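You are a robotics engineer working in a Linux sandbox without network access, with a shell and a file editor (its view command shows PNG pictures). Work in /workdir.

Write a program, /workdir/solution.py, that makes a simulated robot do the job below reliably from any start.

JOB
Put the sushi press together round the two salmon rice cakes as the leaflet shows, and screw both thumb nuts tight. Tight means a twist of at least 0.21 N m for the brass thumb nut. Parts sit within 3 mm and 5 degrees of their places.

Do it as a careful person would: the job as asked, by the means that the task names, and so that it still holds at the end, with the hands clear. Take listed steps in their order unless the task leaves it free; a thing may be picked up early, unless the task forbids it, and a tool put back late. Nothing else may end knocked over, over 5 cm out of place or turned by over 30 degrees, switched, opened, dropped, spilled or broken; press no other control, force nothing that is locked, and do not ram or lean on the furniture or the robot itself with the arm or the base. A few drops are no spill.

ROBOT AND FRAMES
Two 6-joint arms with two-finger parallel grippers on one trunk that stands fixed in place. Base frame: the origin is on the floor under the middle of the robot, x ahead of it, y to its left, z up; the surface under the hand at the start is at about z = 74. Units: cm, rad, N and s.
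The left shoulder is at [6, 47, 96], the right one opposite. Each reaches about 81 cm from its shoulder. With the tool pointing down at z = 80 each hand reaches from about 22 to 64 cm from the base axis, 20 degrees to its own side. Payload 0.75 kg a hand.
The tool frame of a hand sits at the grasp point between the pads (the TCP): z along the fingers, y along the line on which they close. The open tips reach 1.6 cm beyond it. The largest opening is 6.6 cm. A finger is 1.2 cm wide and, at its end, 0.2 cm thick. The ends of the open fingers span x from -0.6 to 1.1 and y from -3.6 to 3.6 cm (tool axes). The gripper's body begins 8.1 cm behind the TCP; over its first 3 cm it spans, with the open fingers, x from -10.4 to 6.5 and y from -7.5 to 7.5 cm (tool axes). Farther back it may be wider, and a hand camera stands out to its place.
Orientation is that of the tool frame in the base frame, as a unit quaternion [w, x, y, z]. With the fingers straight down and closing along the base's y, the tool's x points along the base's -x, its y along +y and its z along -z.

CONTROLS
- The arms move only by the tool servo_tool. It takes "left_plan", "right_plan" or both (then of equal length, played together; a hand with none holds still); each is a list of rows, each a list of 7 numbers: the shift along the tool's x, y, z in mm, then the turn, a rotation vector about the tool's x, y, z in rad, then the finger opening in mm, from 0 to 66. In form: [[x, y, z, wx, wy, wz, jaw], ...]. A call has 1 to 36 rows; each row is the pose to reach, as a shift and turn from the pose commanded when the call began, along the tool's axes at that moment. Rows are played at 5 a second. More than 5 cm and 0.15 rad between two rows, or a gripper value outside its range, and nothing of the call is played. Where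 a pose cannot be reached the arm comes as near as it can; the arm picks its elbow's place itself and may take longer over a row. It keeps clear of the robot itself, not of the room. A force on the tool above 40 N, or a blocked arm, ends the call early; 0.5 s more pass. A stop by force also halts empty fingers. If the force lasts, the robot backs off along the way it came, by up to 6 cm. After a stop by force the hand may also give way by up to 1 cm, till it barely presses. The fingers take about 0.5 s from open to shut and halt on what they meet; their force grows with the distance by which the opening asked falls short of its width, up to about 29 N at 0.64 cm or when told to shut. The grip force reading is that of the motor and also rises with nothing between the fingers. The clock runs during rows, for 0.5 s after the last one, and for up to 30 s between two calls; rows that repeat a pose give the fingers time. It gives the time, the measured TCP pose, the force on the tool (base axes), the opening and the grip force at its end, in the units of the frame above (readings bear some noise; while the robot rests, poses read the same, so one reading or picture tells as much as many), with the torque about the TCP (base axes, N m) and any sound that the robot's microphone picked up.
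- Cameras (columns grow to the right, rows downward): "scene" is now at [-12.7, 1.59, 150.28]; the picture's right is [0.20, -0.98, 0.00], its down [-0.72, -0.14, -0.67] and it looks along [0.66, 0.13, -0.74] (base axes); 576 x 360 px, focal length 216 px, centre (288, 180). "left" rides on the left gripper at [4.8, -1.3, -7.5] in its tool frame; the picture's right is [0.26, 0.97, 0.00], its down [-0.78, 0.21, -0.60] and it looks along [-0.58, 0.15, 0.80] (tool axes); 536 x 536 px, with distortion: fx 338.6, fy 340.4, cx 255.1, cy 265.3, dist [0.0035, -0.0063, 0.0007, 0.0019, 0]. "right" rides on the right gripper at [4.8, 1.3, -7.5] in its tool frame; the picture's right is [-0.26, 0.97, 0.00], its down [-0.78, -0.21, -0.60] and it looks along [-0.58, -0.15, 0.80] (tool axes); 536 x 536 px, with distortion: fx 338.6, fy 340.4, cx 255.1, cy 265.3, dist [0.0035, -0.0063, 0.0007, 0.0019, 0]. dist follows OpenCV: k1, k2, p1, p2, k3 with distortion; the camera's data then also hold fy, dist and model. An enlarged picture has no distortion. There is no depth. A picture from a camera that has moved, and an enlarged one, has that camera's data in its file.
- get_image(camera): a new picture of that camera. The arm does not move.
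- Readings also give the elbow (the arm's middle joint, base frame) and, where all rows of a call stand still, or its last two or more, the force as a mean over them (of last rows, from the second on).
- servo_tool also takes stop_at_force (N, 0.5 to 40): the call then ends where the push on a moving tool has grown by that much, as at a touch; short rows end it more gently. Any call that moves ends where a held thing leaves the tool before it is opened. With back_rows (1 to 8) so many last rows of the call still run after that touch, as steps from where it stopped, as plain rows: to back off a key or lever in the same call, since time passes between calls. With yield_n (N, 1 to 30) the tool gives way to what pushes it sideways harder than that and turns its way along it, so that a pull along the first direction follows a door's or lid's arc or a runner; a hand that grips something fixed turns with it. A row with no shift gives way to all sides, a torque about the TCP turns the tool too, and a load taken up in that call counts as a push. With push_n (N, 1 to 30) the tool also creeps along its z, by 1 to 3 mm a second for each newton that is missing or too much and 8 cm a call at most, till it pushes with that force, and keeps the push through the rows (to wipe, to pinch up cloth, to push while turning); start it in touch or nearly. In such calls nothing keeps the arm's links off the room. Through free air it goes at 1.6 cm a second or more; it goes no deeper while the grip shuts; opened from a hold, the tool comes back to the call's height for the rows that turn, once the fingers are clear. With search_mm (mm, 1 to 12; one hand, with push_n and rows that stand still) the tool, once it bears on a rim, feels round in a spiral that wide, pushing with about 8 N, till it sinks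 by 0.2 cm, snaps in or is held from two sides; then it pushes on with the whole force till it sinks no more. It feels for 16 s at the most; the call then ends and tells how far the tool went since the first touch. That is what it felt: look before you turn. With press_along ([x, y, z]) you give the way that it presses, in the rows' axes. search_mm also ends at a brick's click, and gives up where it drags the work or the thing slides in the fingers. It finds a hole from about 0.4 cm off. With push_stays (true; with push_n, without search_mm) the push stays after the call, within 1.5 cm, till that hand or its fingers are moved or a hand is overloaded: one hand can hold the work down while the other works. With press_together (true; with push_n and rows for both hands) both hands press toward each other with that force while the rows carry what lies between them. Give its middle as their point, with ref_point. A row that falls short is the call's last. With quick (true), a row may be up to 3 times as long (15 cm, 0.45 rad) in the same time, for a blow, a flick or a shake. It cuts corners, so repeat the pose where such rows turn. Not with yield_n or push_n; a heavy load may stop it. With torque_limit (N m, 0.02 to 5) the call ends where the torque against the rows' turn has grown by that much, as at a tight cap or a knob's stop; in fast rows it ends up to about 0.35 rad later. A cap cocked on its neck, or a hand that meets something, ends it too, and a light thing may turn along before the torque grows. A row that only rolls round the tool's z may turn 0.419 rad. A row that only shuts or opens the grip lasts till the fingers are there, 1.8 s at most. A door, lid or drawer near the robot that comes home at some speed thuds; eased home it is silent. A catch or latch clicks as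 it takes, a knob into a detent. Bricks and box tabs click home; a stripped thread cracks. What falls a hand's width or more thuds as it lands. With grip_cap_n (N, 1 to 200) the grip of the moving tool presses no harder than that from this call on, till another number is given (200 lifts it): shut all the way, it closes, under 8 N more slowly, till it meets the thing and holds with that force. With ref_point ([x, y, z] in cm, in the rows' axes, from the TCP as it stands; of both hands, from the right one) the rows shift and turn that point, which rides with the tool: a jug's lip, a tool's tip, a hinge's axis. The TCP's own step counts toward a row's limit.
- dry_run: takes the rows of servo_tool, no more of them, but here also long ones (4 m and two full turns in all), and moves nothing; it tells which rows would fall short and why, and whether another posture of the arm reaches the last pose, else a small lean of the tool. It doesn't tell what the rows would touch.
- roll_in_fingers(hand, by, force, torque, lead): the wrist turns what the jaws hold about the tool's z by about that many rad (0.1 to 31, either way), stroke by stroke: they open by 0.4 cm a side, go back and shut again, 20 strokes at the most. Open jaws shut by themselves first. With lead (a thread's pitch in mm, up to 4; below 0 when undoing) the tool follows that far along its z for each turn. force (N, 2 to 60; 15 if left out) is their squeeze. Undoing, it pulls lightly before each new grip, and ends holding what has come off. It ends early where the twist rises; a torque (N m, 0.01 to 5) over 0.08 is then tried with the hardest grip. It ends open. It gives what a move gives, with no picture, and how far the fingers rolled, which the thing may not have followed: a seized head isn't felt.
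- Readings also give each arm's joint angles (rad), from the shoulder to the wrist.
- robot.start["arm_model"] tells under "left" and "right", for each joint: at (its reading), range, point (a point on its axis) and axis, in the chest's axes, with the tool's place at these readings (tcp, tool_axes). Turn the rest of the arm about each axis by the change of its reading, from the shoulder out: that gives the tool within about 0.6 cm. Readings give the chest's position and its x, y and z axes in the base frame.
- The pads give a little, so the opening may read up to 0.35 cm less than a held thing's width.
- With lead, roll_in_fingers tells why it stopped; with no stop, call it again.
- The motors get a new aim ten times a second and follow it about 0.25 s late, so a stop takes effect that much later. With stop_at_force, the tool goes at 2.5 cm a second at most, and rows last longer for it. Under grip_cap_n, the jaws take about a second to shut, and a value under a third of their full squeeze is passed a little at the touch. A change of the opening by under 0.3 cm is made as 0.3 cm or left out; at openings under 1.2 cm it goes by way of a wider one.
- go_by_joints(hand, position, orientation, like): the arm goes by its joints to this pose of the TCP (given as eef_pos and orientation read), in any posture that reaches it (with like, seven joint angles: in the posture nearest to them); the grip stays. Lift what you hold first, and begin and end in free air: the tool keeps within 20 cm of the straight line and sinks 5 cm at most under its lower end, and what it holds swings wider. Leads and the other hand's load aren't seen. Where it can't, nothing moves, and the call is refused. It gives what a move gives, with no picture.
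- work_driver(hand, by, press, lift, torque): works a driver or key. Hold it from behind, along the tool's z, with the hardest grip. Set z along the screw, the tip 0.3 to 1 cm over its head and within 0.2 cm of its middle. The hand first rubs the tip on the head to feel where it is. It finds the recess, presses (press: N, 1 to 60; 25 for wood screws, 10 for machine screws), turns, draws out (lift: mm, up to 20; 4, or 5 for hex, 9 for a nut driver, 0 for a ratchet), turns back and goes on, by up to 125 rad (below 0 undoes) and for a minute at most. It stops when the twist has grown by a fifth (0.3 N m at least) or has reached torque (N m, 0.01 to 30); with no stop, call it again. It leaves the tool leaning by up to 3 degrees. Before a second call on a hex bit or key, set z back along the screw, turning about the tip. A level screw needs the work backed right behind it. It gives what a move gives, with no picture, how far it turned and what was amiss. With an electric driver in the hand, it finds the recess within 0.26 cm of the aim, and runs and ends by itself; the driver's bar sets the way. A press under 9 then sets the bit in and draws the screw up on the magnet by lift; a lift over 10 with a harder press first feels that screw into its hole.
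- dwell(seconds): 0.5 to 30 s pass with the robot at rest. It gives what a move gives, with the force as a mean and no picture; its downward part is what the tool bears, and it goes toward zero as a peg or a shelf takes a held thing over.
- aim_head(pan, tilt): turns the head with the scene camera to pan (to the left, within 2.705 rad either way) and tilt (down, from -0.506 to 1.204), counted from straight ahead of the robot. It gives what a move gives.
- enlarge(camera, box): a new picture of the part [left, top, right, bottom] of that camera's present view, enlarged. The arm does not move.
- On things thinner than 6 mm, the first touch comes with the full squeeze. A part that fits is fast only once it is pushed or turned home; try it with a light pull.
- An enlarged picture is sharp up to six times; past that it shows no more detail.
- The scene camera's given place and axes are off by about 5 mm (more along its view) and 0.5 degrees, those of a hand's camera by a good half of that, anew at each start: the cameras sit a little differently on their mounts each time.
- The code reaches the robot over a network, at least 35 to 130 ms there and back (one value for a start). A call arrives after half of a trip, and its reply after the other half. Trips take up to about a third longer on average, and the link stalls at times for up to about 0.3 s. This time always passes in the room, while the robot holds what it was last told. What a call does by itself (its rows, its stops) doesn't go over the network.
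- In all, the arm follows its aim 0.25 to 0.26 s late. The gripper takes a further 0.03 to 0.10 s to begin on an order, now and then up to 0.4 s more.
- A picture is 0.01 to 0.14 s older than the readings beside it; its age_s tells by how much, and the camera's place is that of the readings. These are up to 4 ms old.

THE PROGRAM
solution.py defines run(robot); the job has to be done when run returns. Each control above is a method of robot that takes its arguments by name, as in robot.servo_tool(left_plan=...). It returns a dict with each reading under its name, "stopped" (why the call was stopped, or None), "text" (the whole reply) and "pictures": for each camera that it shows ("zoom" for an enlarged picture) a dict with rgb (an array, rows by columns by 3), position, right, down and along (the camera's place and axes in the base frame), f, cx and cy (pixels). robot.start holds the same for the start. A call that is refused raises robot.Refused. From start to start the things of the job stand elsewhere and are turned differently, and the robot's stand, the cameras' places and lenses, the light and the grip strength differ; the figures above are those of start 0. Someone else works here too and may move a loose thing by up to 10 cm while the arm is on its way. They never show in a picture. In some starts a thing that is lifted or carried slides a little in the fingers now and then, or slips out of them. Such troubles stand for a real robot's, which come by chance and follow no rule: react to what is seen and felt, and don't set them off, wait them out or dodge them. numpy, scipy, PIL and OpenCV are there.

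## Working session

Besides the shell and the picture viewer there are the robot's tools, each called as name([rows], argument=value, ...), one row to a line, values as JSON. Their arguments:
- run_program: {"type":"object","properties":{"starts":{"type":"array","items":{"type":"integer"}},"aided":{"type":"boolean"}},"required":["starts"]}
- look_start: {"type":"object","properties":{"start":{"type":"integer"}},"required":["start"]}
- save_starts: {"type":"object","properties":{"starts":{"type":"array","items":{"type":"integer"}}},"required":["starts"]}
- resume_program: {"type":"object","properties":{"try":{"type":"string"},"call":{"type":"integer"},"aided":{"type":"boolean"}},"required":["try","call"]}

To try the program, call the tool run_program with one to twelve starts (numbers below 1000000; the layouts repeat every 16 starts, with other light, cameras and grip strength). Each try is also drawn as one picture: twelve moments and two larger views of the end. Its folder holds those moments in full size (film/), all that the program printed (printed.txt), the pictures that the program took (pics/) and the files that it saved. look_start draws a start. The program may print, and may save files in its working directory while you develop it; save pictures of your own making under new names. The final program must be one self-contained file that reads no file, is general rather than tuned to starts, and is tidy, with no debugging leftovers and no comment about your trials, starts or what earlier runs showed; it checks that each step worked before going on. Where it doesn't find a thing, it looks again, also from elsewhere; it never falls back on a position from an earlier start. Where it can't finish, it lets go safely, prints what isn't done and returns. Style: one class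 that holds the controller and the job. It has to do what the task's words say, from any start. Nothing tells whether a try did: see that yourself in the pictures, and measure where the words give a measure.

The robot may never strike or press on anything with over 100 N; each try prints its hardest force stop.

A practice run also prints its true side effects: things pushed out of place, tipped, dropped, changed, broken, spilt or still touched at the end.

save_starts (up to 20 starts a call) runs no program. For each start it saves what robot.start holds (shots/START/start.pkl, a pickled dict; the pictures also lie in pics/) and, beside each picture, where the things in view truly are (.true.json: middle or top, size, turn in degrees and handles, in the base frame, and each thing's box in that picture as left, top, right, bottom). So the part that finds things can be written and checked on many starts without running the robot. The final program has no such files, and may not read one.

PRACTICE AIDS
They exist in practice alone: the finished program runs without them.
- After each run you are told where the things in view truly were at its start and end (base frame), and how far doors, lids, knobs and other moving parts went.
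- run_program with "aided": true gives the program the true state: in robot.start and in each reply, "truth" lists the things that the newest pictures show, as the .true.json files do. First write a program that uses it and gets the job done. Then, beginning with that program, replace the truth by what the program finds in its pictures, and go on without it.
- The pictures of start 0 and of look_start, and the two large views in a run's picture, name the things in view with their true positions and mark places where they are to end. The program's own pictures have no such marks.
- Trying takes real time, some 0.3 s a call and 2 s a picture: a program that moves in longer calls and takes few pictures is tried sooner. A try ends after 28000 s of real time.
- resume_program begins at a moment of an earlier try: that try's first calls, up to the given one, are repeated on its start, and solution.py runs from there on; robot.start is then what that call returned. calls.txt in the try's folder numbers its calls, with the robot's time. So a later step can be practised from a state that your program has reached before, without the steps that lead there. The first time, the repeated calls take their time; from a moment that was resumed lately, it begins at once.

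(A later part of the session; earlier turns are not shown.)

```bash
cd /workdir/dev; cat p5*.py
```

```text
from p4_arm import *  # DEV
# ---------------------------------------------------------------- planning

PAD, TURNING_PAD = np.array([0.37, 0, 1.25]), np.array([0.26, 0, 1.25])
LOOK_BACK = 9.0


def new_seat(name, x, y, z, yaw, top, drop=0.0):
    """Where a part belongs on the base, the level at which it first meets something, and how far it is left to drop."""
    return Record(name=name, local=pose((x, y, z), turn(Z * yaw)), entry=top - z, drop=drop, costs=None)


BOARD_TOP = GROOVE_FLOOR + LONG_HEIGHT
SEATS = ([new_seat("long board", 0, y, GROOVE_FLOOR, 0, BASE_TOP) for y in (GROOVE_Y, -GROOVE_Y)]
         + [new_seat("cake", x, 0, BASE_TOP, 0, BOARD_TOP, 0.15) for x in (-LEAF_X, LEAF_X)]
         + [new_seat("short board", x, 0, BASE_TOP, np.pi / 2, BOARD_TOP, 1.25) for x in (0, SLOT_X, -SLOT_X)]
         + [new_seat("block", x, 0, BASE_TOP + CAKE_HEIGHT, 0, BOARD_TOP, 0.3) for x in (-LEAF_X, LEAF_X)]
         + [new_seat("bar", 0, 0, POST_SHOULDER, 0, STUD_TOP)]
         + [new_seat("nut", x, 0, NUT_SEAT + THREAD_LENGTH, 0, STUD_TOP, 0.25) for x in (POST_X, -POST_X)])
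# How far a seated part may shift along and turn about its own axes.
PLAY = {"long board": (0.08, 0.04, 0.04, 0.05, 0.004, 0.004), "cake": (0.12, 0.12, 0.05, 0.01, 0.01, 0.03),
        "short board": (0.05, 0.08, 0.1, 0.02, 0.02, 0.015), "block": (0.08, 0.08, 0.1, 0.02, 0.02, 0.02),
        "bar": (0.05, 0.05, 0.05, 0.01, 0.005, 0.005), "nut": (0.04, 0.04, 0.1, 0.01, 0.01, 0.001)}


def tool_pose(point, heading, tilt=0.0, pad=PAD):
    """The tool with its pads at the point, closing across the heading and leaning back from it by tilt."""
    R = turn(Z * heading) @ turn(-Y * tilt) @ np.diag([-1.0, 1, -1])
    return pose(point - R @ pad, R)


def parked(arm):
    return tool_pose(np.array([26, 52 * arm.side, 101]), 0)


def is_parked(arm):
    return length(difference(parked(arm), tool_of(arm))[:3]) < 5


def new_grips(width, spots, headings, tilts, tilt_cost=1.0, pad=PAD):
    """Ways to hold a thing, in its own frame. A spot is (along the heading, height, cost)."""
    return [Record(T=tool_pose(np.array([along * np.cos(heading), along * np.sin(heading), height]), heading, tilt, pad),
                   width=width, cost=cost + tilt_cost * (tilt / 0.45) ** 2)
            for along, height, cost in spots for heading in headings for tilt in tilts]


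def headings(count):
    return np.arange(count) * 2 * np.pi / count


def rolling_grips(width, points, count):
    """Ways to hold a fallen thing from any side, with the fingers closing along the axis about which it is to be turned."""
    return [Record(T=flat_pose(0, 0, yaw, 0) @ tool_pose(np.array(point), np.pi / 2, tilt, PAD + 0.2 * Z), width=width, cost=0.5)
            for point in points for yaw in headings(count) for tilt in headings(64)]


TILTS = np.arange(-0.3, 0.8, 0.1)
GRIPS = {
    "long board": new_grips(BOARD_THICKNESS, [(0, 1.85, 0), (-2.2, 3.1, 0.6), (2.2, 3.1, 0.8)], headings(2), TILTS),
    "short board": new_grips(BOARD_THICKNESS, [(0, 3.2, 0), (-1.4, 3.2, 0.6), (-2.8, 3.2, 2), (-4.8, 3.5, 20)], headings(2), TILTS),
    "cake": new_grips(CAKE_SIDE, [(0, 1.7, 0), (0.5, 1.9, 0.5)], headings(4), TILTS),
    "block": new_grips(2 * KNOB_RADIUS, [(0, 2.3, 0)], headings(12), TILTS[3:]),
    "bar": new_grips(BAR_WIDTH, [(0, 0.8, 0), (-1.5, 0.8, 1)], headings(2), TILTS),
    "nut": new_grips(2 * NUT_RADIUS, [(0, 0.9, 0)], headings(24), np.arange(0, 0.95, 0.1), 0.5),
}
ROLLING_GRIPS = {
    "long board": rolling_grips(1.72, [(7.92, 0, 3.8), (-7.92, 0, 3.8)], 2) + rolling_grips(5.1, [(3.2, 0, 3.8), (-3.2, 0, 3.8)], 2),
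    "short board": rolling_grips(1.52, [(4.61, 0, 0.9), (-4.61, 0, 0.9)], 2) + rolling_grips(5.09, [(0, 0, 0.9)], 2),
    "cake": rolling_grips(CAKE_SIDE, [(0, 0, 1.6)], 4),
    "block": rolling_grips(2 * KNOB_RADIUS, [(0, 0, 2.5)], 4) + rolling_grips(5.0, [(0, 0, 0.6)], 4),
    "bar": [Record(T=pose(Z * BAR_HEIGHT / 2, turn(X * roll)) @ grip.T, width=BAR_HEIGHT, cost=grip.cost)
            for roll in (np.pi / 2, -np.pi / 2) for grip in new_grips(BAR_HEIGHT, [(0, 0.5, 0)], headings(2), TILTS)],
    "nut": rolling_grips(2 * NUT_RADIUS, [(0, 0, 0.85)], 12),
}
TURNING_GRIPS = new_grips(2 * NUT_RADIUS, [(0, 0.8, 0)], headings(24), [0.0], pad=TURNING_PAD)
POST_GRIPS = new_grips(2 * POST_RADIUS, [(0, 5.5, 0)], headings(24), np.arange(0.4, 0.85, 0.1), 0.3)


def grips_for(seat):
    return TURNING_GRIPS if seat.name == "nut" else GRIPS[seat.name]


@lru_cache
def gripper_bulk(opening):
    return bulk(gripper_things(np.eye(4), opening))


GRIPPER_CORNERS = gripper_bulk(3.0).points[ConvexHull(gripper_bulk(3.0).points).vertices]


def tightness(gap, wanted):
    """A cost for passing closer than wanted; infinite for touching."""
    return np.where(gap < 0.1, np.inf, 4 * np.maximum(0, 1 - gap / wanted) ** 2)


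def table_costs(tools):
    return tightness(np.min(tools[:, 2, :3] @ GRIPPER_CORNERS.T, axis=1) + tools[:, 2, 3] - TABLE_Z, 0.3)


def holding_costs(arm, grips, poses, headroom):
    """For each pose of a thing (rows) and each grip on it (columns), the cost to the arm."""
    poses = np.asarray(poses)
    return np.array([strain(arm, poses @ grip.T, headroom) + table_costs(poses @ grip.T)
                     for grip in grips]).reshape(len(grips), len(poses)).T


def grip_costs(grips):
    return np.array([grip.cost for grip in grips])


def repeat_costs(arm, thing, grips):
    """A cost for each grip that is much like one that the arm has already tried at this place."""
    tools = thing.T @ np.array([grip.T for grip in grips])
    return sum(2.0 * (np.linalg.norm((tools - T) * [5, 5, 5, 1], axis=(1, 2)) < 2.5) for T in arm.tried)


def best_opening(width, T, fixed, backs=(0, 1, 2.5, 4)):
    """The opening that leaves the fingers most room at T and on their way there, and that room."""
    rooms = {opening: min(gap_between(gripper_bulk(opening), T @ pose(-Z * back), fixed, 1.0, False) for back in backs)
             for opening in np.minimum(width + np.array([1.8, 1.2, 0.8, 0.5]), FULL_OPENING)}
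    return max(rooms.items(), key=lambda entry: entry[1] + 0.1 * entry[0] * (entry[1] > 0.25))


def best_way(arms, thing, goals, extra, grips, others, headroom, drop=0.0):
    """The cheapest arm, grip and goal for moving a thing, or None. extra is a cost for each goal."""
    fixed, around, best, openings = bulk(others), bulk(others + [thing]), None, {}
    for arm in arms:
        taking = holding_costs(arm, grips, [thing.T], 3.0)[0] + grip_costs(grips) + repeat_costs(arm, thing, grips)
        usable = np.flatnonzero(np.isfinite(taking))
        costs = taking[usable] + holding_costs(arm, [grips[k] for k in usable], goals, headroom) + np.reshape(extra, (-1, 1))
        for index in np.argsort(costs, axis=None)[:3000]:
            g, k, cost = index // len(usable), usable[index % len(usable)], costs.flat[index]
            least = best.cost if best else np.inf
            if cost >= least:
                break
            if k not in openings:
                openings[k] = best_opening(grips[k].width, thing.T @ grips[k].T, around)
            cost += tightness(openings[k][1], 0.9)
            if cost < least:
                eased, T = gripper_bulk(grips[k].width + 0.5), shifted(goals[g] @ grips[k].T, Z * drop)
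                cost += tightness(gap_between(eased, T, fixed, 0.7, False), 0.7)
            if cost < least:
                best = Record(cost=cost, arm=arm, grip=grips[k], opening=openings[k][0], goal=goals[g], thing=thing)
    return best


def free_spots(name, tilt, others, yaws):
    """Poses on the table that leave room round a thing."""
    rest, room = resting_pose(name, tilt), 4.0
    fixed, body = bulk(others), bulk([new_thing(name, np.eye(4))])
    spots = [flat_pose(x, y, yaw, 0) @ rest for x in np.arange(28, 60, 4.0) for y in np.arange(-48, 57, 4.0) for yaw in yaws]
    return [T for T in spots if np.all(carry(T, body.points)[:, :2] > (TABLE_FRONT + 3, -46))
            and gap_between(body, T, fixed, room, False) >= room]


def seat_costs(seat):
    """The cost of each grip (columns) in each of a seat's like poses (rows), with the earlier parts in place."""
    if seat.costs is None:
        earlier = SEATS[:[other is seat for other in SEATS].index(True)]
        fixed = bulk([new_thing("base", np.eye(4))] + [new_thing(other.name, other.local) for other in earlier])
        grips = grips_for(seat)
        eased = gripper_bulk(grips[0].width + 0.5)
        seat.costs = np.array([[grip.cost + tightness(gap_between(eased, shifted(T @ grip.T, Z * seat.drop), fixed, 0.7, False), 0.7)
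                                for grip in grips] for T in like_poses(MODELS[seat.name], seat.local)])
    return seat.costs


def onward_costs(arms, seat, station, spots):
    """For each spot, the least cost of taking a part from there to its seat, with the base at the station."""
    grips, goals = grips_for(seat), like_poses(MODELS[seat.name], station @ seat.local)
    return np.min([(holding_costs(arm, grips, spots, 3.0)
                    + (holding_costs(arm, grips, goals, seat.entry + 2.5) + seat_costs(seat)).min(axis=0)).min(axis=1)
                   for arm in arms], axis=0)


def release_tilts(name):
    """The tilts at which a part may be let go on the table. From 40 degrees, a block or the bar falls upright."""
    return RESTS[name] + (40,) * (name in ("block", "bar"))


def raising_costs(arms, name, tilt, spots):
    """For each spot, the least cost of taking a part that lies there by a grip that can turn it toward upright."""
    raised = np.array([T for lower in release_tilts(name) if lower < tilt - 40 for T in like_poses(MODELS[name], resting_pose(name, lower))])
    grips = [grip for grip in ROLLING_GRIPS[name] if np.isfinite(table_costs(raised @ grip.T)).any()]
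    return np.min([holding_costs(arm, grips, spots, 3.0).min(axis=1) for arm in arms], axis=0)


def way_to_table(arms, part, station, others, keep_clear=()):
    """The best way to a free spot from which a part can go on to its seat, or be turned further. None if there is none."""
    name, now, ends = part.name, np.degrees(tilt_of(part.T)), []
    for tilt in release_tilts(name):
        if -110 < tilt - now < 35:
            yaws = headings(12) if tilt else np.arange(0, part.model.symmetry or 0.1, np.pi / 4)
            spots = free_spots(name, tilt, others + list(keep_clear), yaws)
            onward = tilt / 6 + 0.03 * np.array([length(T[:3, 3] - part.T[:3, 3]) for T in spots])
            if tilt == 0:
                onward += onward_costs(arms, next(seat for seat in SEATS if seat.name == name), station, spots)
            elif tilt in RESTS[name]:
                onward += raising_costs(arms, name, tilt, spots)
            ends += [(T, min(onward[i], 60)) for i in np.argsort(onward)[:300] for T in like_poses(part.model, spots[i])]
    return best_way(arms, part, *zip(*ends), GRIPS[name] + ROLLING_GRIPS[name] * int(now > 15), others, 3.0) if ends else None


def station_costs(arms, stations, seats, parts):
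    """How hard it is to fill the seats with the base at each of these poses. The next seat counts most."""
    total = 0
    for seat in seats:
        usable = np.flatnonzero(np.isfinite(seat_costs(seat)[0]))
        grips, side = [grips_for(seat)[k] for k in usable], sum(part.T[1, 3] for part in parts if part.name == seat.name)
        handover = {"cake": 30, "bar": 0, "nut": 0}.get(seat.name, 5)
        costs = [(holding_costs(arm, grips, stations @ seat.local, seat.entry + 2.5) + seat_costs(seat)[0, usable]).min(axis=1)
                 + handover * (side * arm.side < 0) for arm in arms]
        total = total + np.minimum(np.min(costs, axis=0), 100 if seat is seats[0] else 18)
    return total


def plate_gaps(path, thing):
    """How near the base's plate is to a thing at each pose of a path."""
    local = (carry(thing.T, thing.model.skin) - path[:, None, :3, 3]) @ path[:, :3, :3]
    return np.max(np.abs(local[..., :2]) - MODELS["base"].high[:2], axis=2).min(axis=1)


def slide_to(start, station, others):
    """The cheapest way to slide the base to the station: its path, and the parts that have to be moved first."""
    whole, slides = difference(station, start), []
    for across, swing in ((0.5, 0.5), (0, 0), (1, 1), (1, 0), (0, 1)):
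        path = np.array([start] + line_of_poses([start, nudged(start, whole * [0.5, across, 0, 0, 0, swing]), station], 1.0, 0.05))
        gaps = [plate_gaps(path, thing) for thing in others]
        blockers = [thing for thing, gap in zip(others, gaps) if gap[-1] < 1.8 or gap.min() < min(1.2, gap[0] - 0.3)]
        cost = sum(np.inf if thing.name in ("cake", "platter", "leaflet") else 6 for thing in blockers)
        slides.append(Record(path=list(path), blockers=blockers, cost=cost))
    return min(slides, key=lambda slide: slide.cost)


def best_slide(arms, base, seats, others):
    """The slide to a station where the hands reach the seats so much better that it is worth it, or None."""
    square = yaw_of(base.T) - wrap(yaw_of(base.T) + np.pi / 2, np.pi)
    stations = np.array([flat_pose(x, y, square + lean) for x in np.arange(32, 50, 2.0) for y in np.arange(-8, 15, 1.0)
                         for lean in np.arange(-0.6, 0.7, 0.2)])
    costs = station_costs(arms, stations, seats, others) + 0.1 * np.linalg.norm(stations[:, :2, 3] - base.T[:2, 3], axis=1)
    least, best = station_costs(arms, base.T[None], seats, others)[0] - 12, None
    immovable = [thing for thing in others if thing.name in ("platter", "leaflet")]
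    for i in np.argsort(costs):
        if costs[i] >= least:
            break
        if (carry(stations[i], base.model.skin)[:, 0].min() > TABLE_FRONT + 2.5
                and all(plate_gaps(stations[i][None], thing)[0] > 1.8 for thing in immovable)):
            slide = slide_to(base.T, stations[i], others)
            if costs[i] + slide.cost < least:
                least, best = costs[i] + slide.cost, slide
    return best


def route(arm, start, end, mover, fixed, margin=2.2):
    """Waypoints for the tool: up, across by the joints, and down. It crosses level and low if it can, else on a slope."""
    lower, higher = sorted([start[2, 3], end[2, 3]])
    best = (-np.inf, None)
    for level in [*np.arange(higher, max(higher + 1, 106), 2.0), *np.arange(higher - 3, lower - 3, -3.0)]:
        up, down = (within_reach(arm, shifted(T, Z * max(0, level - T[2, 3]))) for T in (start, end))
        postures = [posture_for(arm, T) for T in (up, down)]
        if any(q is None for q in postures):
            continue
        count = 2 + int(max(length(difference(up, down)[:3]) / 5, np.abs(postures[1] - postures[0]).max() / 0.19))
        across = [forward(arm, q)[0] for q in np.linspace(*postures, count)]
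        gap = min(gap_between(mover, T, fixed, margin) for T in line_of_poses(across, 2.0))
        best = max(best, (gap, across), key=lambda entry: entry[0])
        if gap >= margin:
            break
    return [*best[1], end] if best[0] > 0.3 else []


def watching_poses(arm, target):
    """Tool poses from which the arm's camera sees the target above its fingers."""
    sight = unit([-0.22, 0, 0.975])
    for azimuth, tilt in product(np.radians([45, 60, 75, 90, 105, 120]), (0.5, 0.7, 0.9)):
        yield tool_pose(target, arm.side * -azimuth, tilt, arm.mount[:3, 3] + 33 * sight)


def information(view, part, things):
    """How much the part's edges in a view would tell about its pose."""
    edges = visible_edges(view, [part], things, 1.0)
    gain = pixel_gain(edges, [part], freedom([part], middle_of(part), None), edges.normal)[edges.outline]
    return gain.T @ gain
```

```bash
cd /workdir/dev; sed -n 1,370p p6*.py
```

```text
from p5_plan import *  # DEV
# ---------------------------------------------------------------- the job

SURVEY_AREAS = [(22, 84, -45, 58), (22, 80, 8, 58), (24, 72, -18, 28), (22, 80, -42, -2)]
CAKE_GRIP, SPINNING_GRIP, FULL_GRIP = 2.5, 8, 200
STROKE, NUT_TORQUE = 1.5 * np.pi, 0.31
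LOOKOUTS = [(36, 3), (56, 3), (36, 32), (56, 32), (36, -26), (56, -26)]
MOST_STEPS, MOST_TROUBLES = 80, 16
# How far a held part may have shifted along and turned about the tool's axes since it was last seen.
STEADY, SHAKEN = (0.08, 0.04, 0.08, 0.01, 0.02, 0.01), (0.12, 0.05, 0.15, 0.015, 0.04, 0.015)
CARRIED, SLID = (0.3, 0.1, 0.3, 0.04, 0.1, 0.05), (0.4, 0.05, 0.4, 0.02, 0.15, 0.02)
# The same for a thing that is not held, in the room's axes.
MOVED, JOLTED = (0.6, 0.6, 0, 0, 0, 0.08), (0.2, 0.2, 0.08, 0.015, 0.015, 0.03)
DROPPED_IN, ON_STUD = (0.15, 0.15, 0.25, 0.03, 0.03, 0.03), (0.06, 0.06, 0.15, 0.005, 0.005, 0.001)


class SushiPressJob:
    def __init__(self, robot):
        self.robot = robot
        self.arms = [new_arm(robot.start, hand) for hand in HANDS]
        self.head = Record(T=None, white=None)
        self.things, self.overview = [], []
        self.troubles, self.finished = 0, False
        self.take_readings(robot.start)

    # ------------------------------------------------------------ moving

    def call(self, control, **arguments):
        reply = getattr(self.robot, control)(**arguments)
        if "left_eef_pos" in reply:
            self.take_readings(reply)
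        return reply

    def take_readings(self, reply):
        for arm in self.arms:
            before = forward(arm, arm.q)[0]
            T = pose_in(reply, arm.name)
            arm.q = joints_for(arm, T, np.array(reply[arm.name + "_joint angles"])[JOINTS])[0]
            arm.width = reply[arm.name + "_width"]
            arm.wrench = np.r_[reply[arm.name + "_ft_force"], reply[arm.name + "_ft_torque"]]
            step = difference(T, before)
            travel = np.sqrt(length(step[:3]) + 15 * length(step[3:]))
            add_doubt(arm, 0.03 * travel, 0.001 * travel)
            if arm.load is not None:
                arm.load.T = tool_of(arm) @ arm.hold

    @staticmethod
    def commands_for(arm, path, wound):
        """Poses to command so that the tool, which trails by its joints' friction, follows the path."""
        q = arm.q
        lag = q - joints_for(arm, arm.command, q)[0]
        commands = []
        for T in path:
            middle, half = friction_band(arm, q)
            if not wound:
                lag = np.clip(lag, middle - half - 0.002, middle + half + 0.002)
            aim, miss = readings_for(arm, T, q)
            if miss > 1.5:
                raise RuntimeError(f"the {arm.name} hand cannot reach")
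            edge = middle - np.sign(aim - q) * half
            wanted = np.where(aim > q, np.minimum(lag, edge), np.maximum(lag, edge))
            lag, q = lag + np.clip(np.abs(aim - q) / 0.002, 0, 1) * (wanted - lag), aim
            commands.append(forward(arm, q - lag)[0])
        return commands

    def send(self, arms, commands, **options):
        """Plays lists of commanded poses, one list an arm and all of one length."""
        rows, previous = [], [arm.command for arm in arms]
        for poses in zip(*commands):
            steps = [difference(T, before) for T, before in zip(poses, previous)]
            count = 1 + int(max(max(length(step[:3]) / 4.5, length(step[3:]) / 0.14) for step in steps))
            rows += [[nudged(T, step * (i + 1) / count) for T, step in zip(previous, steps)] for i in range(count)]
            previous = poses
        for first in range(0, len(rows), 36):
            plans = {}
            for i, arm in enumerate(arms):
                relative = [inverse(arm.command) @ row[i] for row in rows[first:first + 36]]
                plans[arm.name + "_plan"] = [[*map(float, 10 * T[:3, 3]), *map(float, rotvec_of(T)), 10.0 * arm.jaw]
                                             for T in relative]
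            reply = self.call("servo_tool", **plans, **options)
            for arm, T in zip(arms, rows[first:first + 36][-1]):
                arm.command = T
                if reply["stopped"] or f"{arm.name} hand out of reach" in reply["text"]:
                    arm.command = forward(arm, arm.q - friction_band(arm, arm.q)[0] * (not reply["stopped"]))[0]
            if reply["stopped"]:
                raise RuntimeError(reply["stopped"])

    def follow(self, arms, paths, wound=False):
        count = max(map(len, paths))
        self.send(arms, [self.commands_for(arm, path + path[-1:] * (count - len(path)), wound) for arm, path in zip(arms, paths)])
        for arm in arms:
            if arm.load is not None and arm.width < 0.5:
                raise RuntimeError(f"the {arm.load.name} has slipped out")

    def move(self, arm, *waypoints, step=2.0):
        self.follow([arm], [line_of_poses([tool_of(arm), *waypoints], step) + [waypoints[-1]]])

    def settle(self, arm, T, tolerance=0.06, slack=0.0):
        """Corrects the tool until it reads within tolerance of T. Its height may be off by slack more."""
        for _ in range(7):
            now = tool_of(arm)
            aim = shifted(T, Z * np.clip(now[2, 3] - T[2, 3], -slack, slack))
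            off = difference(aim, now)
            if max(length(off[:3]), 8 * length(off[3:])) < tolerance:
                return True
            self.follow([arm], [line_of_poses([now, aim], 1.0)], wound=True)
        return False

    def set_jaw(self, arm, opening, **options):
        arm.jaw = min(opening, FULL_OPENING)
        self.send([arm], [[arm.command] * 4], **options)

    def other(self, arm):
        return without(self.arms, arm)[0]

    def moving_bulk(self, arm):
        load = [] if arm.load is None else [new_thing(arm.load.name, arm.hold)]
        return bulk(gripper_things(np.eye(4), arm.width if load else max(arm.width, arm.jaw)) + load)

    def travel(self, arm, T, margin=2.2):
        fixed = bulk(without(self.things, arm.load) + arm_things(self.other(arm)))
        waypoints = route(arm, tool_of(arm), T, self.moving_bulk(arm), fixed, margin)
        if not waypoints:
            raise RuntimeError(f"the {arm.name} hand has no clear way")
        self.move(arm, *waypoints, step=3.0 if arm.load is None else 2.0)

    def park(self, arm):
        if not is_parked(arm):
            self.travel(arm, parked(arm))
            self.go_to_park(arm)

    def go_to_park(self, arm):
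        """Goes by the joints, through free air only. After that the commanded pose is known exactly."""
        T = parked(arm)
        self.call("go_by_joints", hand=arm.name, position=T[:3, 3].tolist(), like=np.insert(posture_for(arm, T), 2, 0).tolist(),
                  orientation=np.roll(Rotation.from_matrix(T[:3, :3]).as_quat(), 1).tolist())
        arm.command = T

    def lower(self, arm, T, firmness=0.55, step=0.3):
        """Goes down to T in small corrected steps, and gives the height that is left where something stops it.

        The arm is a spring of about 5 N a cm: it gives up when its command has run ahead by firmness (cm).
        """
        pressed = 0.0
        while pressed < firmness:
            left = tool_of(arm)[2, 3] - T[2, 3]
            if left < 0.06:
                break
            self.follow([arm], [[shifted(T, Z * max(0, left - step))]], wound=True)
            progress = left - tool_of(arm)[2, 3] + T[2, 3]
            pressed = max(0.0, pressed + np.clip(left, 0.2, step) - progress)
        return tool_of(arm)[2, 3] - T[2, 3]

    # ------------------------------------------------------------ looking

    def lens(self, name, camera):
        """A view that only serves to tell where things would show."""
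        return new_view(self.robot.start["pictures"][name], camera)

    def picture(self, owner, camera, things, target=None):
        """A view from the head or an arm; with target points, enlarged round them."""
        name = getattr(owner, "name", "scene")
        if target is None:
            picture = self.call("get_image", camera=name)["pictures"][name]
        else:
            lens = self.lens(name, camera)
            pixels = project(lens, target)[0]
            half = np.maximum(np.ptp(pixels, axis=0) / 2, lens.size / 12)
            middle = np.clip((pixels.min(axis=0) + pixels.max(axis=0)) / 2, lens.size / 12, lens.size * 11 / 12)
            box = np.r_[np.maximum(middle - half, 0), np.minimum(middle + half, lens.size)]
            picture = self.call("enlarge", camera=name, box=[int(value) for value in box])["pictures"]["zoom"]
        view = new_view(picture, camera)
        owner.white = table_white(view, things, owner.white)
        view.odds = colour_odds(view.rgb, owner.white)
        return view

    def calibrate_mount(self, arm):
        """Finds where the hand's camera truly sits, from the fingertips in its picture."""
        arm.white = None
        T = tool_of(arm)
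        camera, fingers = Record(T=T @ arm.mount), arm_things(arm)[:2]
        view = self.picture(arm, camera, fingers)
        free = freedom([camera], camera.T[:3, 3], covariance_of([0.2, 0.2, 0.45, 0.005, 0.005, 0.005], camera.T[:3, :3]))
        align_coarsely([view], fingers, fingers, free)
        fit([view], fingers, fingers, [free], (12, 8, 5, 4))
        if min(finger.support for finger in fingers) > 0.6:
            arm.mount = inverse(T) @ camera.T

    @property
    def base(self):
        return next(thing for thing in self.things if thing.name == "base")

    def riders(self):
        return [thing for thing in self.things if thing.seat is not None]

    def loose(self):
        return [thing for thing in self.things if thing.seat is None and thing.name != "base"]

    def group_of(self, thing):
        return [thing] + (self.riders() if thing.name == "base" else [])

    def table_freedoms(self, subjects, shift, swing):
        return [freedom(self.group_of(thing), middle_of(thing), on_table(shift, swing)) for thing in subjects if thing.seat is None]

    def rider_freedoms(self, subjects):
        """Lets each seated part use the play that it has in its seat."""
        freedoms = []
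        for thing in subjects:
            if thing.seat is not None:
                home = self.home_of(thing, thing.seat)
                freedoms.append(freedom([thing], home[:3, 3], covariance_of(PLAY[thing.name], home[:3, :3])))
                freedoms[-1].total = difference(thing.T, home)
        return freedoms

    def open_seats(self):
        return without(SEATS, *(thing.seat for thing in self.riders()))

    def is_missing(self, name):
        return sum(thing.name == name for thing in self.things) < WANTED[name]

    def is_on_base(self, thing):
        return plate_gaps(self.base.T[None], thing)[0] < 0

    def home_of(self, thing, seat):
        """The pose at which a part is home. For a nut that is anywhere along the thread."""
        home = self.base.T @ seat.local
        sunk = np.clip(home[2, 3] - thing.T[2, 3], 0, THREAD_LENGTH) * (seat.name == "nut")
        return nearest_like(thing.model, shifted(home, -Z * sunk), thing.T)

    def off_home(self, thing, seat):
        return mismatch(thing.model, thing.T, self.home_of(thing, seat))

    def forget(self, thing):
        self.things = without(self.things, thing)

    def take_overview(self):
        self.overview = [self.picture(self.head, self.head, self.things, np.array(list(product(area[:2], area[2:], (TABLE_Z, 82)))))
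                         for area in SURVEY_AREAS]

    def find_standing(self, names):
        for name in names:
            while self.is_missing(name):
                thing = find(name, [resting_pose(name, 0, PLATTER_TOP * (name == "cake"))], self.overview, self.things)
                if thing.merit < 0.5:
                    break
                self.things.append(thing)

    def first_scan(self):
        """Finds the things as they stand at the start, and with them where the head camera truly is."""
        self.take_overview()
        self.find_standing(WANTED)
        if self.things:
            head = freedom([self.head], self.head.T[:3, 3], covariance_of([0.6] * 3 + [0.009] * 3))
            fit(self.overview, self.things, self.things, [head] + self.table_freedoms(self.things, 1.0, 0.1), (5, 3, 3))

    def scan(self):
        """Follows the things with the head camera, and forgets those that are no longer where they were."""
        self.take_overview()
        views, base = self.overview, self.base
        fit(views, self.things, self.things, self.table_freedoms(self.things, 0.5, 0.05))
        if base.support < 0.65:
            group = self.group_of(base)
            found = find("base", [resting_pose("base")], views, without(self.things, *group))
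            if found.merit < 0.25:
                raise RuntimeError("the base is not to be seen")
            place(group, [nearest_like(base.model, found.T, base.T) @ inverse(base.T) @ thing.T for thing in group])
            fit(views, self.things, self.things, self.table_freedoms(self.things, 0.5, 0.05))
        for thing in without(self.things, base):
            if thing.seen > 20 and thing.support < 0.8:
                if thing.seat is not None:
                    track(views, [thing], self.things, middle_of(thing), covariance_of(JOLTED))
                if thing.support < 0.65 or (thing.seat is not None and self.off_home(thing, thing.seat) > 0.45):
                    self.forget(thing)
        self.find_standing(["leaflet", "platter"])

    def search(self, name, thoroughly):
        """Seeks a thing with a hand's camera: where the head guesses it to be and, with thoroughly, all over the table."""
        seats = [seat for seat in self.open_seats() if seat.name == name and not self.is_missing("base")]
        homes = [self.base.T @ seat.local for seat in seats]
        guess = find_anyhow(name, self.overview, self.things, homes)
        for target in [guess] * int(guess.merit > 0.3) + [new_thing(name, flat_pose(x, y, 0)) for x, y in LOOKOUTS] * thoroughly:
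            arms = sorted(self.arms, key=lambda arm: -arm.side * target.T[1, 3])
            arm = next((arm for arm in arms if self.watch_from_aside(arm, target)), None)
            if arm is None:
                continue
            self.look(arm)
            view = self.picture(arm, Record(T=tool_of(arm) @ arm.mount), self.things)
            self.park(arm)
            thing = find_anyhow(name, [view] + self.overview, self.things, homes)
            self.note("search", name, thing.merit, thing.T[:3, 3], np.degrees(tilt_of(thing.T)), DEBUG); DEBUG.clear()  # DEV
            if thing.merit > 0.5:
                thing.seat = next((seat for seat in seats if self.off_home(thing, seat) < 0.4), None)
                self.things.append(thing)
                return True
        return False

    def look(self, arm, part=None, spread=None, helpers=False):
        """Fits the arm's error and the things near to what its camera sees; with helpers, the other cameras too.

        part may be off by spread: along the tool's axes if it is held, else along the room's.
        """
        if arm.load is not None and arm.load.name == "cake":
            arm.load.model = cake_model(np.where(np.abs(arm.hold[1, :2]) > 0.7, arm.width, CAKE_SIDE))
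        arms = [arm, self.other(arm)] if helpers and not is_parked(self.other(arm)) else [arm]
        hands = {a.name: arm_things(a) for a in self.arms}
        everything = self.things + hands["left"] + hands["right"]
        target = None if part is None else middle_of(part) + max(part.model.reach + 3, 6) * np.r_[np.eye(3), -np.eye(3)]
        views, hand_freedoms = [], []
        for a in arms:
            camera = Record(T=tool_of(a) @ a.mount)
            views.append(self.picture(a, camera, everything, None if a is arm else target))
            hand_freedoms.append(hand_freedom(a, [camera] + hands[a.name] + [a.load] * (a.load is not None)))
        subjects = [thing for thing in self.things if length(middle_of(thing) - tool_of(arm)[:3, 3]) < 35 or thing.name == "base"]
        standing = without(subjects, part)
        if not standing:
            return
        for view, free in zip(views, hand_freedoms):
            if np.trace(free.covariance[:3, :3]) > 0.15 ** 2:
                align_coarsely([view], standing, everything, free)
        if helpers:
            views.append(self.picture(self.head, self.head, everything, target))
        freedoms = hand_freedoms + self.table_freedoms(standing, 0.15, 0.015)
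        if part is not None:
            fit(views, standing, everything, freedoms, (9, 5))
            if helpers and self.base.seen > 100 and self.base.support < 0.7:
                track(views, self.group_of(self.base), everything, middle_of(self.base), on_table(0.5, 0.03))
            held = part is arm.load
            freedoms.append(track(views, [part], everything, carry(tool_of(arm), PAD) if held else middle_of(part),
                                  covariance_of(spread, tool_of(arm)[:3, :3] if held else np.eye(3))))
        fit(views, subjects, everything, freedoms + self.rider_freedoms(standing))
        for a, free in zip(arms, hand_freedoms):
            learn_from(a, free)
        if arm.load is not None:
            arm.hold = inverse(tool_of(arm)) @ arm.load.T

    def watch_from_aside(self, arm, part, keep_clear=()):
        """Brings the arm to where its camera sees most of the part. Tells whether there is such a place."""
        worker, arm.jaw = arm_things(self.other(arm)), FULL_OPENING
        things, mover, places = self.things + worker, gripper_bulk(FULL_OPENING), []
        fixed = bulk(things + list(keep_clear))
        known = information(self.lens("scene", self.head), part, things) + np.diag([10, 10, 10, 200, 200, 200])
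        for T in watching_poses(arm, middle_of(part) - Z):
            if gap_between(mover, T, fixed, 4) >= 4 and np.isfinite(strain(arm, T)):
                doubt = np.diag(np.linalg.inv(known + information(self.lens(arm.name, Record(T=T @ arm.mount)), part, things)))
                places.append((np.log(doubt @ np.repeat([1, part.model.reach ** 2 / 4], 3)) + 0.2 * strain(arm, T), T))
        for _, T in sorted(places, key=lambda place: place[0]):
            if route(arm, tool_of(arm), T, mover, fixed, 3.5):
                self.travel(arm, T, 3.5)
                return True
        return False

    # ------------------------------------------------------------ handling

    def approach(self, arm, thing, grip):
        """Brings the open fingers before the thing, looking at it twice on the way."""
        arm.jaw, start = FULL_OPENING, thing.T
        self.travel(arm, within_reach(arm, thing.T @ grip @ pose((1.5, 0, -LOOK_BACK))))
        for back in (4.0, None):
            self.look(arm)
            if thing.support < 0.7 and thing.name != "base":
                self.look(arm, thing, MOVED)
            if thing.support < 0.55 or thing.seen < 10 or mismatch(thing.model, thing.T, start) > 1.5:
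                if thing.name != "base":
                    self.forget(thing)
                raise RuntimeError(f"the {thing.name} is not where it was")
            if back:
                self.move(arm, thing.T @ grip @ pose(-Z * back))

    def take(self, way):
        arm, thing, grip = way.arm, way.thing, way.grip
```

```bash
cd /workdir/dev; sed -n 371,720p p6*.py
```

```text
        arm.tried.append(thing.T @ grip.T)
        self.approach(arm, thing, grip.T)
        T = thing.T @ grip.T
        self.set_jaw(arm, way.opening)
        if way.opening < grip.width + 1:
            self.move(arm, T @ pose(-Z * 3), step=1.0)
            self.settle(arm, T @ pose(-Z * 3), 0.1, 0.15)
        self.move(arm, T @ pose(-Z * 2), T @ pose(-Z * 0.5), step=1.0)
        self.settle(arm, T @ pose(-Z * 0.5), 0.2, 0.3)
        if self.lower(arm, T) > 0.35:
            raise RuntimeError(f"the fingers met something above the {thing.name}")
        self.settle(arm, T, 0.17, 0.1)
        hold = inverse(tool_of(arm)) @ thing.T
        hold[1, 3] -= carry(hold, carry(grip.T, PAD))[1]
        self.set_jaw(arm, 0, grip_cap_n=CAKE_GRIP if thing.name == "cake" else FULL_GRIP)
        self.set_jaw(arm, 0)
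        if not -0.3 < grip.width - arm.width < (1.1 if thing.name == "cake" else 0.5):
            raise RuntimeError(f"the grip on the {thing.name} failed")
        arm.load, arm.hold, thing.seat, thing.T = thing, hold, None, tool_of(arm) @ hold
        self.look(arm, thing, SHAKEN, helpers=True)
        if thing.seen > 25 and thing.support < 0.5:
            arm.load = None
            self.forget(thing)
            raise RuntimeError(f"the {thing.name} is not in the fingers as planned")
        self.move(arm, shifted(tool_of(arm), Z * 1.5), step=1.0)

    def aim_for(self, arm, goal, height=0.0):
        """The tool's pose that has the held part this high above the goal."""
        return shifted(nearest_like(arm.load.model, goal, arm.load.T) @ inverse(arm.hold), Z * height)

    def let_go(self, arm, way_out):
        """Opens the fingers as far as there is room, and draws them away in corrected steps."""
        part, arm.load, T = arm.load, None, tool_of(arm)
        part.model = MODELS[part.name]
        self.set_jaw(arm, best_opening(CAKE_SIDE if part.name == "cake" else arm.width + 0.1, T, bulk(self.things), [0])[0])
        for distance in (0.4, 1.0, 2.0, 4.0):
            self.move(arm, within_reach(arm, shifted(T, way_out * distance)), step=1.0)

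    def spot_for(self, arm):
        """The nearest free spot on the table where the arm can leave what it holds, upright if possible."""
        part, others, grip = arm.load, without(self.things, arm.load), Record(T=inverse(arm.hold))
        fixed, opened = bulk(others), gripper_bulk(arm.width + 1.0)
        for tilt in sorted(release_tilts(part.name)):
            spots = np.array([T for spot in free_spots(part.name, tilt, others, headings(8))
                              for T in (like_poses(part.model, spot) if tilt else [spot])]).reshape(-1, 4, 4)
            costs = holding_costs(arm, [grip], spots, 3.0)[:, 0] + 0.1 * np.linalg.norm(spots[:, :3, 3] - part.T[:3, 3], axis=1)
            for i in np.argsort(costs)[:40]:
                if np.isfinite(costs[i]) and gap_between(opened, spots[i] @ grip.T, fixed, 1, False) > 0.8:
                    return spots[i]
        raise RuntimeError(f"no room to put the {part.name} down")

    def set_down(self, arm, spot):
        thing = arm.load
        self.travel(arm, shifted(spot @ inverse(arm.hold), Z * 2.5))
        self.watch_load(arm, CARRIED)
        self.lower(arm, self.aim_for(arm, spot, -0.6))
        self.let_go(arm, -tool_of(arm)[:3, 2])
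        spot = nearest_like(thing.model, spot, thing.T)
        thing.T = nudged(spot, difference(thing.T, spot) * [1, 1, 0, 0, 0, 1])

    def put_down(self, way):
        """Moves a thing to a free spot on the table."""
        if way is None:
            raise RuntimeError("no way to move a part on")
        self.take(way)
        self.set_down(way.arm, way.goal)

    def goal_of(self, seat):
        """Where a part has to go in. That follows the long boards' slots where these guide it."""
        shift = swing = 0.0
        if seat.name in ("short board", "block"):
            places = [carry(inverse(self.base.T), thing.T[:3, 3]) for thing in self.riders() if thing.name == "long board"]
            shift = np.mean([x for x, _, _ in places])
            swing = np.mean([-(x - shift) / y for x, y, _ in places]) * (1.0 if seat.name == "short board" else 0.5)
        return self.base.T @ shifted(seat.local @ flat_pose(0, 0, swing, 0), X * shift)

    def watch_load(self, arm, spread=STEADY):
        """Measures how the held part sits in the fingers, searching farther where it seems to have slid."""
        self.look(arm, arm.load, spread, helpers=True)
        if arm.load.support < 0.65:
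            self.look(arm, arm.load, SLID, helpers=True)

    def line_up(self, arm, seat, height):
        """Brings the held part over its seat by what the cameras see."""
        for _ in range(4):
            self.settle(arm, self.aim_for(arm, self.goal_of(seat), height), 0.08, 0.25)
            self.watch_load(arm)
            if arm.load.support < 0.5:
                raise RuntimeError(f"the {seat.name} is not in the fingers as it was")
            off = difference(self.aim_for(arm, self.goal_of(seat), height), tool_of(arm))
            if length(off[:2]) < 0.15 and abs(off[2]) < 0.4 and length(off[3:]) < 0.015:
                return

    def sinks_to(self, arm, seat, height, dither):
        """Lowers the held part, and tells whether it got there without catching or pushing a board aside."""
        left = self.lower(arm, shifted(self.aim_for(arm, self.goal_of(seat), height), dither))
        self.watch_load(arm, SHAKEN)
        off = mismatch(arm.load.model, arm.load.T, shifted(self.goal_of(seat), Z * height))
        leaning = [max(np.hypot(*thing.T[:2, 2]), 0.55 - thing.support) for thing in self.riders()
                   if thing.name == "long board" and thing.seen > 40]
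        self.note("sink", height, "left", left, "off", off, np.array(leaning))  # DEV
        return left < 0.25 and off < 0.4 and max(leaning, default=0) < 0.05

    def insert(self, arm, seat):
        """Lowers the held part into its seat. Where it catches, it is lifted and tried again."""
        stages = [seat.entry - 0.45, seat.drop] if seat.entry > 2 else [seat.drop]
        for attempt in range(7):
            self.line_up(arm, seat, seat.entry + 0.7)
            dither = turn(Z * 2.4 * attempt) @ X * 0.03 * max(0, attempt - 2)
            if all(self.sinks_to(arm, seat, height, dither) for height in stages):
                return self.line_up(arm, seat, seat.drop) if seat.name == "cake" else None
            self.move(arm, self.aim_for(arm, self.goal_of(seat), seat.entry + 1.0), step=0.7)
        raise RuntimeError(f"the {seat.name} does not go in")

    def fit_part(self, way, seat):
        arm, part = way.arm, way.thing
        self.take(way)
        self.travel(arm, shifted(way.goal @ inverse(arm.hold), Z * (seat.entry + 2.5)))
        self.watch_from_aside(self.other(arm), part)
        self.watch_load(arm, CARRIED)
        self.insert(arm, seat)
        self.let_go(arm, Z)
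        self.set_jaw(arm, FULL_OPENING)
        part.T = self.home_of(part, seat)
        self.look(arm, part, DROPPED_IN, helpers=True)
        self.note("seated", difference(part.T, self.home_of(part, seat)) * [1, 1, 1, 57, 57, 57], part.support)  # DEV
        if part.support < 0.5 or self.off_home(part, seat) > 0.33:
            if part.support < 0.7:
                self.forget(part)
            raise RuntimeError(f"the {seat.name} did not go home")
        part.seat = seat

    def twist(self, arm, nut, angle, pitch=0.0, wound=False):
        """Turns the tool clockwise about the nut's axis, and gives the torque with which it then holds."""
        step = -angle * np.r_[Z * pitch / (2 * np.pi), Z]
        path = [nudged(tool_of(arm), step * share, nut.T[:3, 3]) for share in np.linspace(0, 1, 2 + int(abs(angle) / 0.135))[1:]]
        self.follow([arm], [path + path[-1:] * 3], wound)
        return -arm.wrench[3:] @ forward(arm, arm.q)[0][:3, 2]

    def turn_home(self, arm, nut, friction):
        """One slow stroke. Tells whether the torque rose to that of a tight nut."""
        self.set_jaw(arm, 0, grip_cap_n=FULL_GRIP)
        missing = NUT_TORQUE
        while missing > 0 and roll_of(arm) > -2.7:
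            missing = NUT_TORQUE + friction - self.twist(arm, nut, np.clip(missing, 0.04, 0.27), THREAD_PITCH, True)
            self.note("turn", arm.q[5], arm.width, NUT_TORQUE - missing)  # DEV
        return missing <= 0

    def screw_down(self, nut):
        """Spins the nut down its stud with a light grip, stroke by stroke, and tightens it by the wrist's torque."""
        def grip(height):
            line = nut.T[:3, 3] - arm.shoulder
            return tool_pose(nut.T[:3, 3] + Z * (0.75 + height), np.arctan2(line[1], line[0]) + STROKE / 2, 0, TURNING_PAD)

        arm = min(self.arms, key=lambda arm: holding_costs(arm, TURNING_GRIPS, [nut.T], 4.0).min())
        self.travel(arm, within_reach(arm, grip(4)))
        self.set_jaw(arm, 4.4)
        sweep = [thing for yaw in headings(12) for thing in gripper_things(tool_of(arm) @ flat_pose(0, 0, yaw, 2), arm.width)]
        self.watch_from_aside(self.other(arm), nut, sweep)
        self.look(arm, nut, ON_STUD, helpers=True)
        self.move(arm, grip(1.5), grip(0.2), step=0.7)
        frictions = []
        for _ in range(16):
            self.look(arm, nut, ON_STUD, helpers=True)
            sunk = (self.base.T @ nut.seat.local)[2, 3] - nut.T[2, 3]
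            self.note("nut", sunk, nut.support, np.array(frictions))  # DEV
            if nut.support < 0.4:
                raise RuntimeError("the nut is not on its stud")
            self.settle(arm, grip(0), 0.08, 0.05)
            self.set_jaw(arm, 0, grip_cap_n=SPINNING_GRIP)
            self.set_jaw(arm, 0)
            if abs(arm.width - 2 * NUT_RADIUS) > 0.4:
                raise RuntimeError("the grip on the nut failed")
            if sunk < THREAD_LENGTH - 0.16:
                frictions.append(self.twist(arm, nut, STROKE, THREAD_PITCH))
            else:
                nut.tight = self.turn_home(arm, nut, np.clip(np.median(frictions or 0.05), 0.02, 0.12))
            self.set_jaw(arm, 4.4)
            if nut.tight:
                return self.move(arm, within_reach(arm, shifted(tool_of(arm), Z * 4)), step=1.0)
            self.twist(arm, nut, roll_of(arm) - STROKE / 2)
        raise RuntimeError("the nut does not get tight")

    # ------------------------------------------------------------ steps

    def way_to_table(self, part, station, keep_clear=()):
        return way_to_table(self.arms, part, station, without(self.things, part), keep_clear)

    def slide_base(self, path):
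        """Slides the base along the path, each hand holding one post."""
        base = self.base
        holds = []
        for arm in self.arms:
            post = max((pose(X * x) for x in (POST_X, -POST_X)), key=lambda T: arm.side * (base.T @ T)[1, 3])
            costs = holding_costs(arm, POST_GRIPS, [T @ post for T in path], 1.0).max(axis=0) + grip_costs(POST_GRIPS)
            fixed, opened = bulk(self.things), gripper_bulk(4.0)
            for k in np.argsort(costs)[:30]:
                costs[k] += tightness(gap_between(opened, base.T @ post @ POST_GRIPS[k].T, fixed, 1.0), 1.0) - 100
            holds.append(post @ POST_GRIPS[int(np.argmin(costs))].T)
            self.approach(arm, base, holds[-1])
            self.set_jaw(arm, 4.0)
        for arm, hold in zip(self.arms, holds):
            self.move(arm, base.T @ hold, step=1.0)
            self.settle(arm, base.T @ hold, 0.15, 0.3)
            self.set_jaw(arm, 0, grip_cap_n=FULL_GRIP)
            if abs(arm.width - 2 * POST_RADIUS) > 0.5:
                raise RuntimeError("the grip on a post failed")
        self.follow(self.arms, [[T @ hold for T in path] for hold in holds])
        for _ in range(2):
            self.follow(self.arms, [[path[-1] @ hold] for hold in holds], wound=True)
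        base.T = path[-1]
        for arm in self.arms:
            self.set_jaw(arm, 4.0)
            self.move(arm, tool_of(arm) @ pose(-Z * 7), step=1.5)

    def fill(self, seat):
        goals, grips = like_poses(MODELS[seat.name], self.goal_of(seat)), grips_for(seat)
        parts = [thing for thing in self.loose() if thing.name == seat.name]
        parts = list(filter(self.is_on_base, parts)) or parts
        ways = [best_way(self.arms, part, goals, np.zeros(len(goals)), grips, without(self.things, part), seat.entry + 2.5,
                         seat.drop) for part in parts]
        way = min(filter(None, ways), key=lambda way: way.cost, default=None)
        self.note("way", seat.name, way and (way.arm.name, way.cost, way.grip.cost))  # DEV
        if way is not None and way.cost < 12:
            return self.fit_part(way, seat)
        relays = [self.way_to_table(part, self.base.T) for part in parts]
        relay = min(filter(None, relays), key=lambda way: way.cost, default=None)
        self.note("relay", relay and (relay.arm.name, relay.cost, relay.goal[:3, 3]))  # DEV
        if way is not None and (relay is None or way.cost < relay.cost + 3):
            return self.fit_part(way, seat)
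        self.put_down(relay)

    def prepare(self):
        for arm in self.arms:
            self.go_to_park(arm)
        self.call("aim_head", pan=0.08, tilt=0.86)
        self.head.T = camera_pose(self.call("get_image", camera="scene")["pictures"]["scene"])
        for arm in self.arms:
            self.calibrate_mount(arm)

    def take_stock(self):
        """Looks over the table with the hands out of the way, and seeks whatever is missing."""
        for arm in self.arms:
            self.park(arm)
        if self.is_missing("base"):
            self.first_scan()
        else:
            self.scan()
        for name in ["base", *RESTS]:
            while self.is_missing(name):
                needed = name in ("base", self.open_seats()[0].name)
                if not self.search(name, needed):
                    if not needed:
                        break
                    self.troubles += MOST_TROUBLES // 3
                    raise RuntimeError(f"a {name} is not to be found")

    def slack_nuts(self):
        return [thing for thing in self.riders() if thing.name == "nut" and not thing.tight]

    def in_the_way(self, seat):
        """The parts on the base that belong to later steps and keep the seat from being filled, the latest first."""
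        later = list(RESTS)[list(RESTS).index(seat.name) + 1:]
        return [thing for name in reversed(later) for thing in self.things
                if thing.name == name and self.is_on_base(thing) and (name != "cake" or thing.seat is None)]

    def next_step(self):
        self.take_stock()
        seats = self.open_seats()
        if self.slack_nuts():
            return self.screw_down(self.slack_nuts()[0])
        if not seats:
            self.finished = True
            return
        for part in self.in_the_way(seats[0])[:1]:
            if part.tight:
                raise RuntimeError(f"a {seats[0].name} is out of place under the nuts")
            return self.put_down(self.way_to_table(part, self.base.T))
        slide = best_slide(self.arms, self.base, seats, self.loose())
        if slide is None:
            self.fill(seats[0])
        elif slide.blockers:
            swept = [new_thing("base", T) for T in slide.path[::3] + slide.path[-1:]]
            self.put_down(self.way_to_table(slide.blockers[0], slide.path[-1], swept))
        else:
            self.slide_base(slide.path)

    # ------------------------------------------------------------ troubles

    def attempt(self, action, *arguments):
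        """Does an action, and tells whether it went through."""
        try:
            action(*arguments)
            return True
        except (RuntimeError, ValueError, self.robot.Refused) as trouble:
            print(f"Trouble: {trouble}.")
            self.trouble(trouble)  # DEV
            return False

    def free_hand(self, arm):
        """Sets down what the hand still holds, and takes the hand up and away."""
        self.set_jaw(arm, arm.jaw)
        if arm.load is not None and arm.width < 0.5:
            self.forget(arm.load)
            arm.load = None
        if arm.load is not None:
            self.move(arm, within_reach(arm, shifted(tool_of(arm), Z * 5)), step=1.0)
            self.set_down(arm, self.spot_for(arm))
        elif not is_parked(arm):
            self.set_jaw(arm, max(arm.jaw, arm.width + 0.6))
            self.move(arm, within_reach(arm, tool_of(arm) @ pose(-Z * 4)), step=1.0)
        self.park(arm)

    def abandon(self, arm):
        """The last resort: lowers what the hand holds onto whatever is below it, and leaves straight up."""
        if arm.load is not None:
            self.attempt(self.lower, arm, shifted(tool_of(arm), -Z * 25))
            self.forget(arm.load)
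            arm.load = None
        self.set_jaw(arm, arm.width + 1.0)
        self.send([arm], [line_of_poses([arm.command, shifted(arm.command, Z * max(0, 98 - arm.command[2, 3]))], 2.0)])
        self.go_to_park(arm)

    def clear_hands(self):
        for arm in sorted(self.arms, key=lambda arm: arm.load is not None):
            if not any(self.attempt(self.free_hand, arm) for _ in range(3)):
                self.attempt(self.abandon, arm)

    def work(self):
        for _ in range(MOST_STEPS):
            if not self.attempt(self.next_step):
                self.troubles += 1
                self.clear_hands()
            if self.finished:
                return print("The press is together, and both nuts are tight.")
            if self.troubles >= MOST_TROUBLES:
                break
        self.clear_hands()
        undone = [f"fitting a {seat.name}" for seat in self.open_seats()] + ["tightening a nut"] * len(self.slack_nuts())
        print("Not done:", ", ".join(undone or ["the last check"]))

    def run(self):
        self.prepare()
        self.work()


def run(robot):
    SushiPressJob(robot).run()
```

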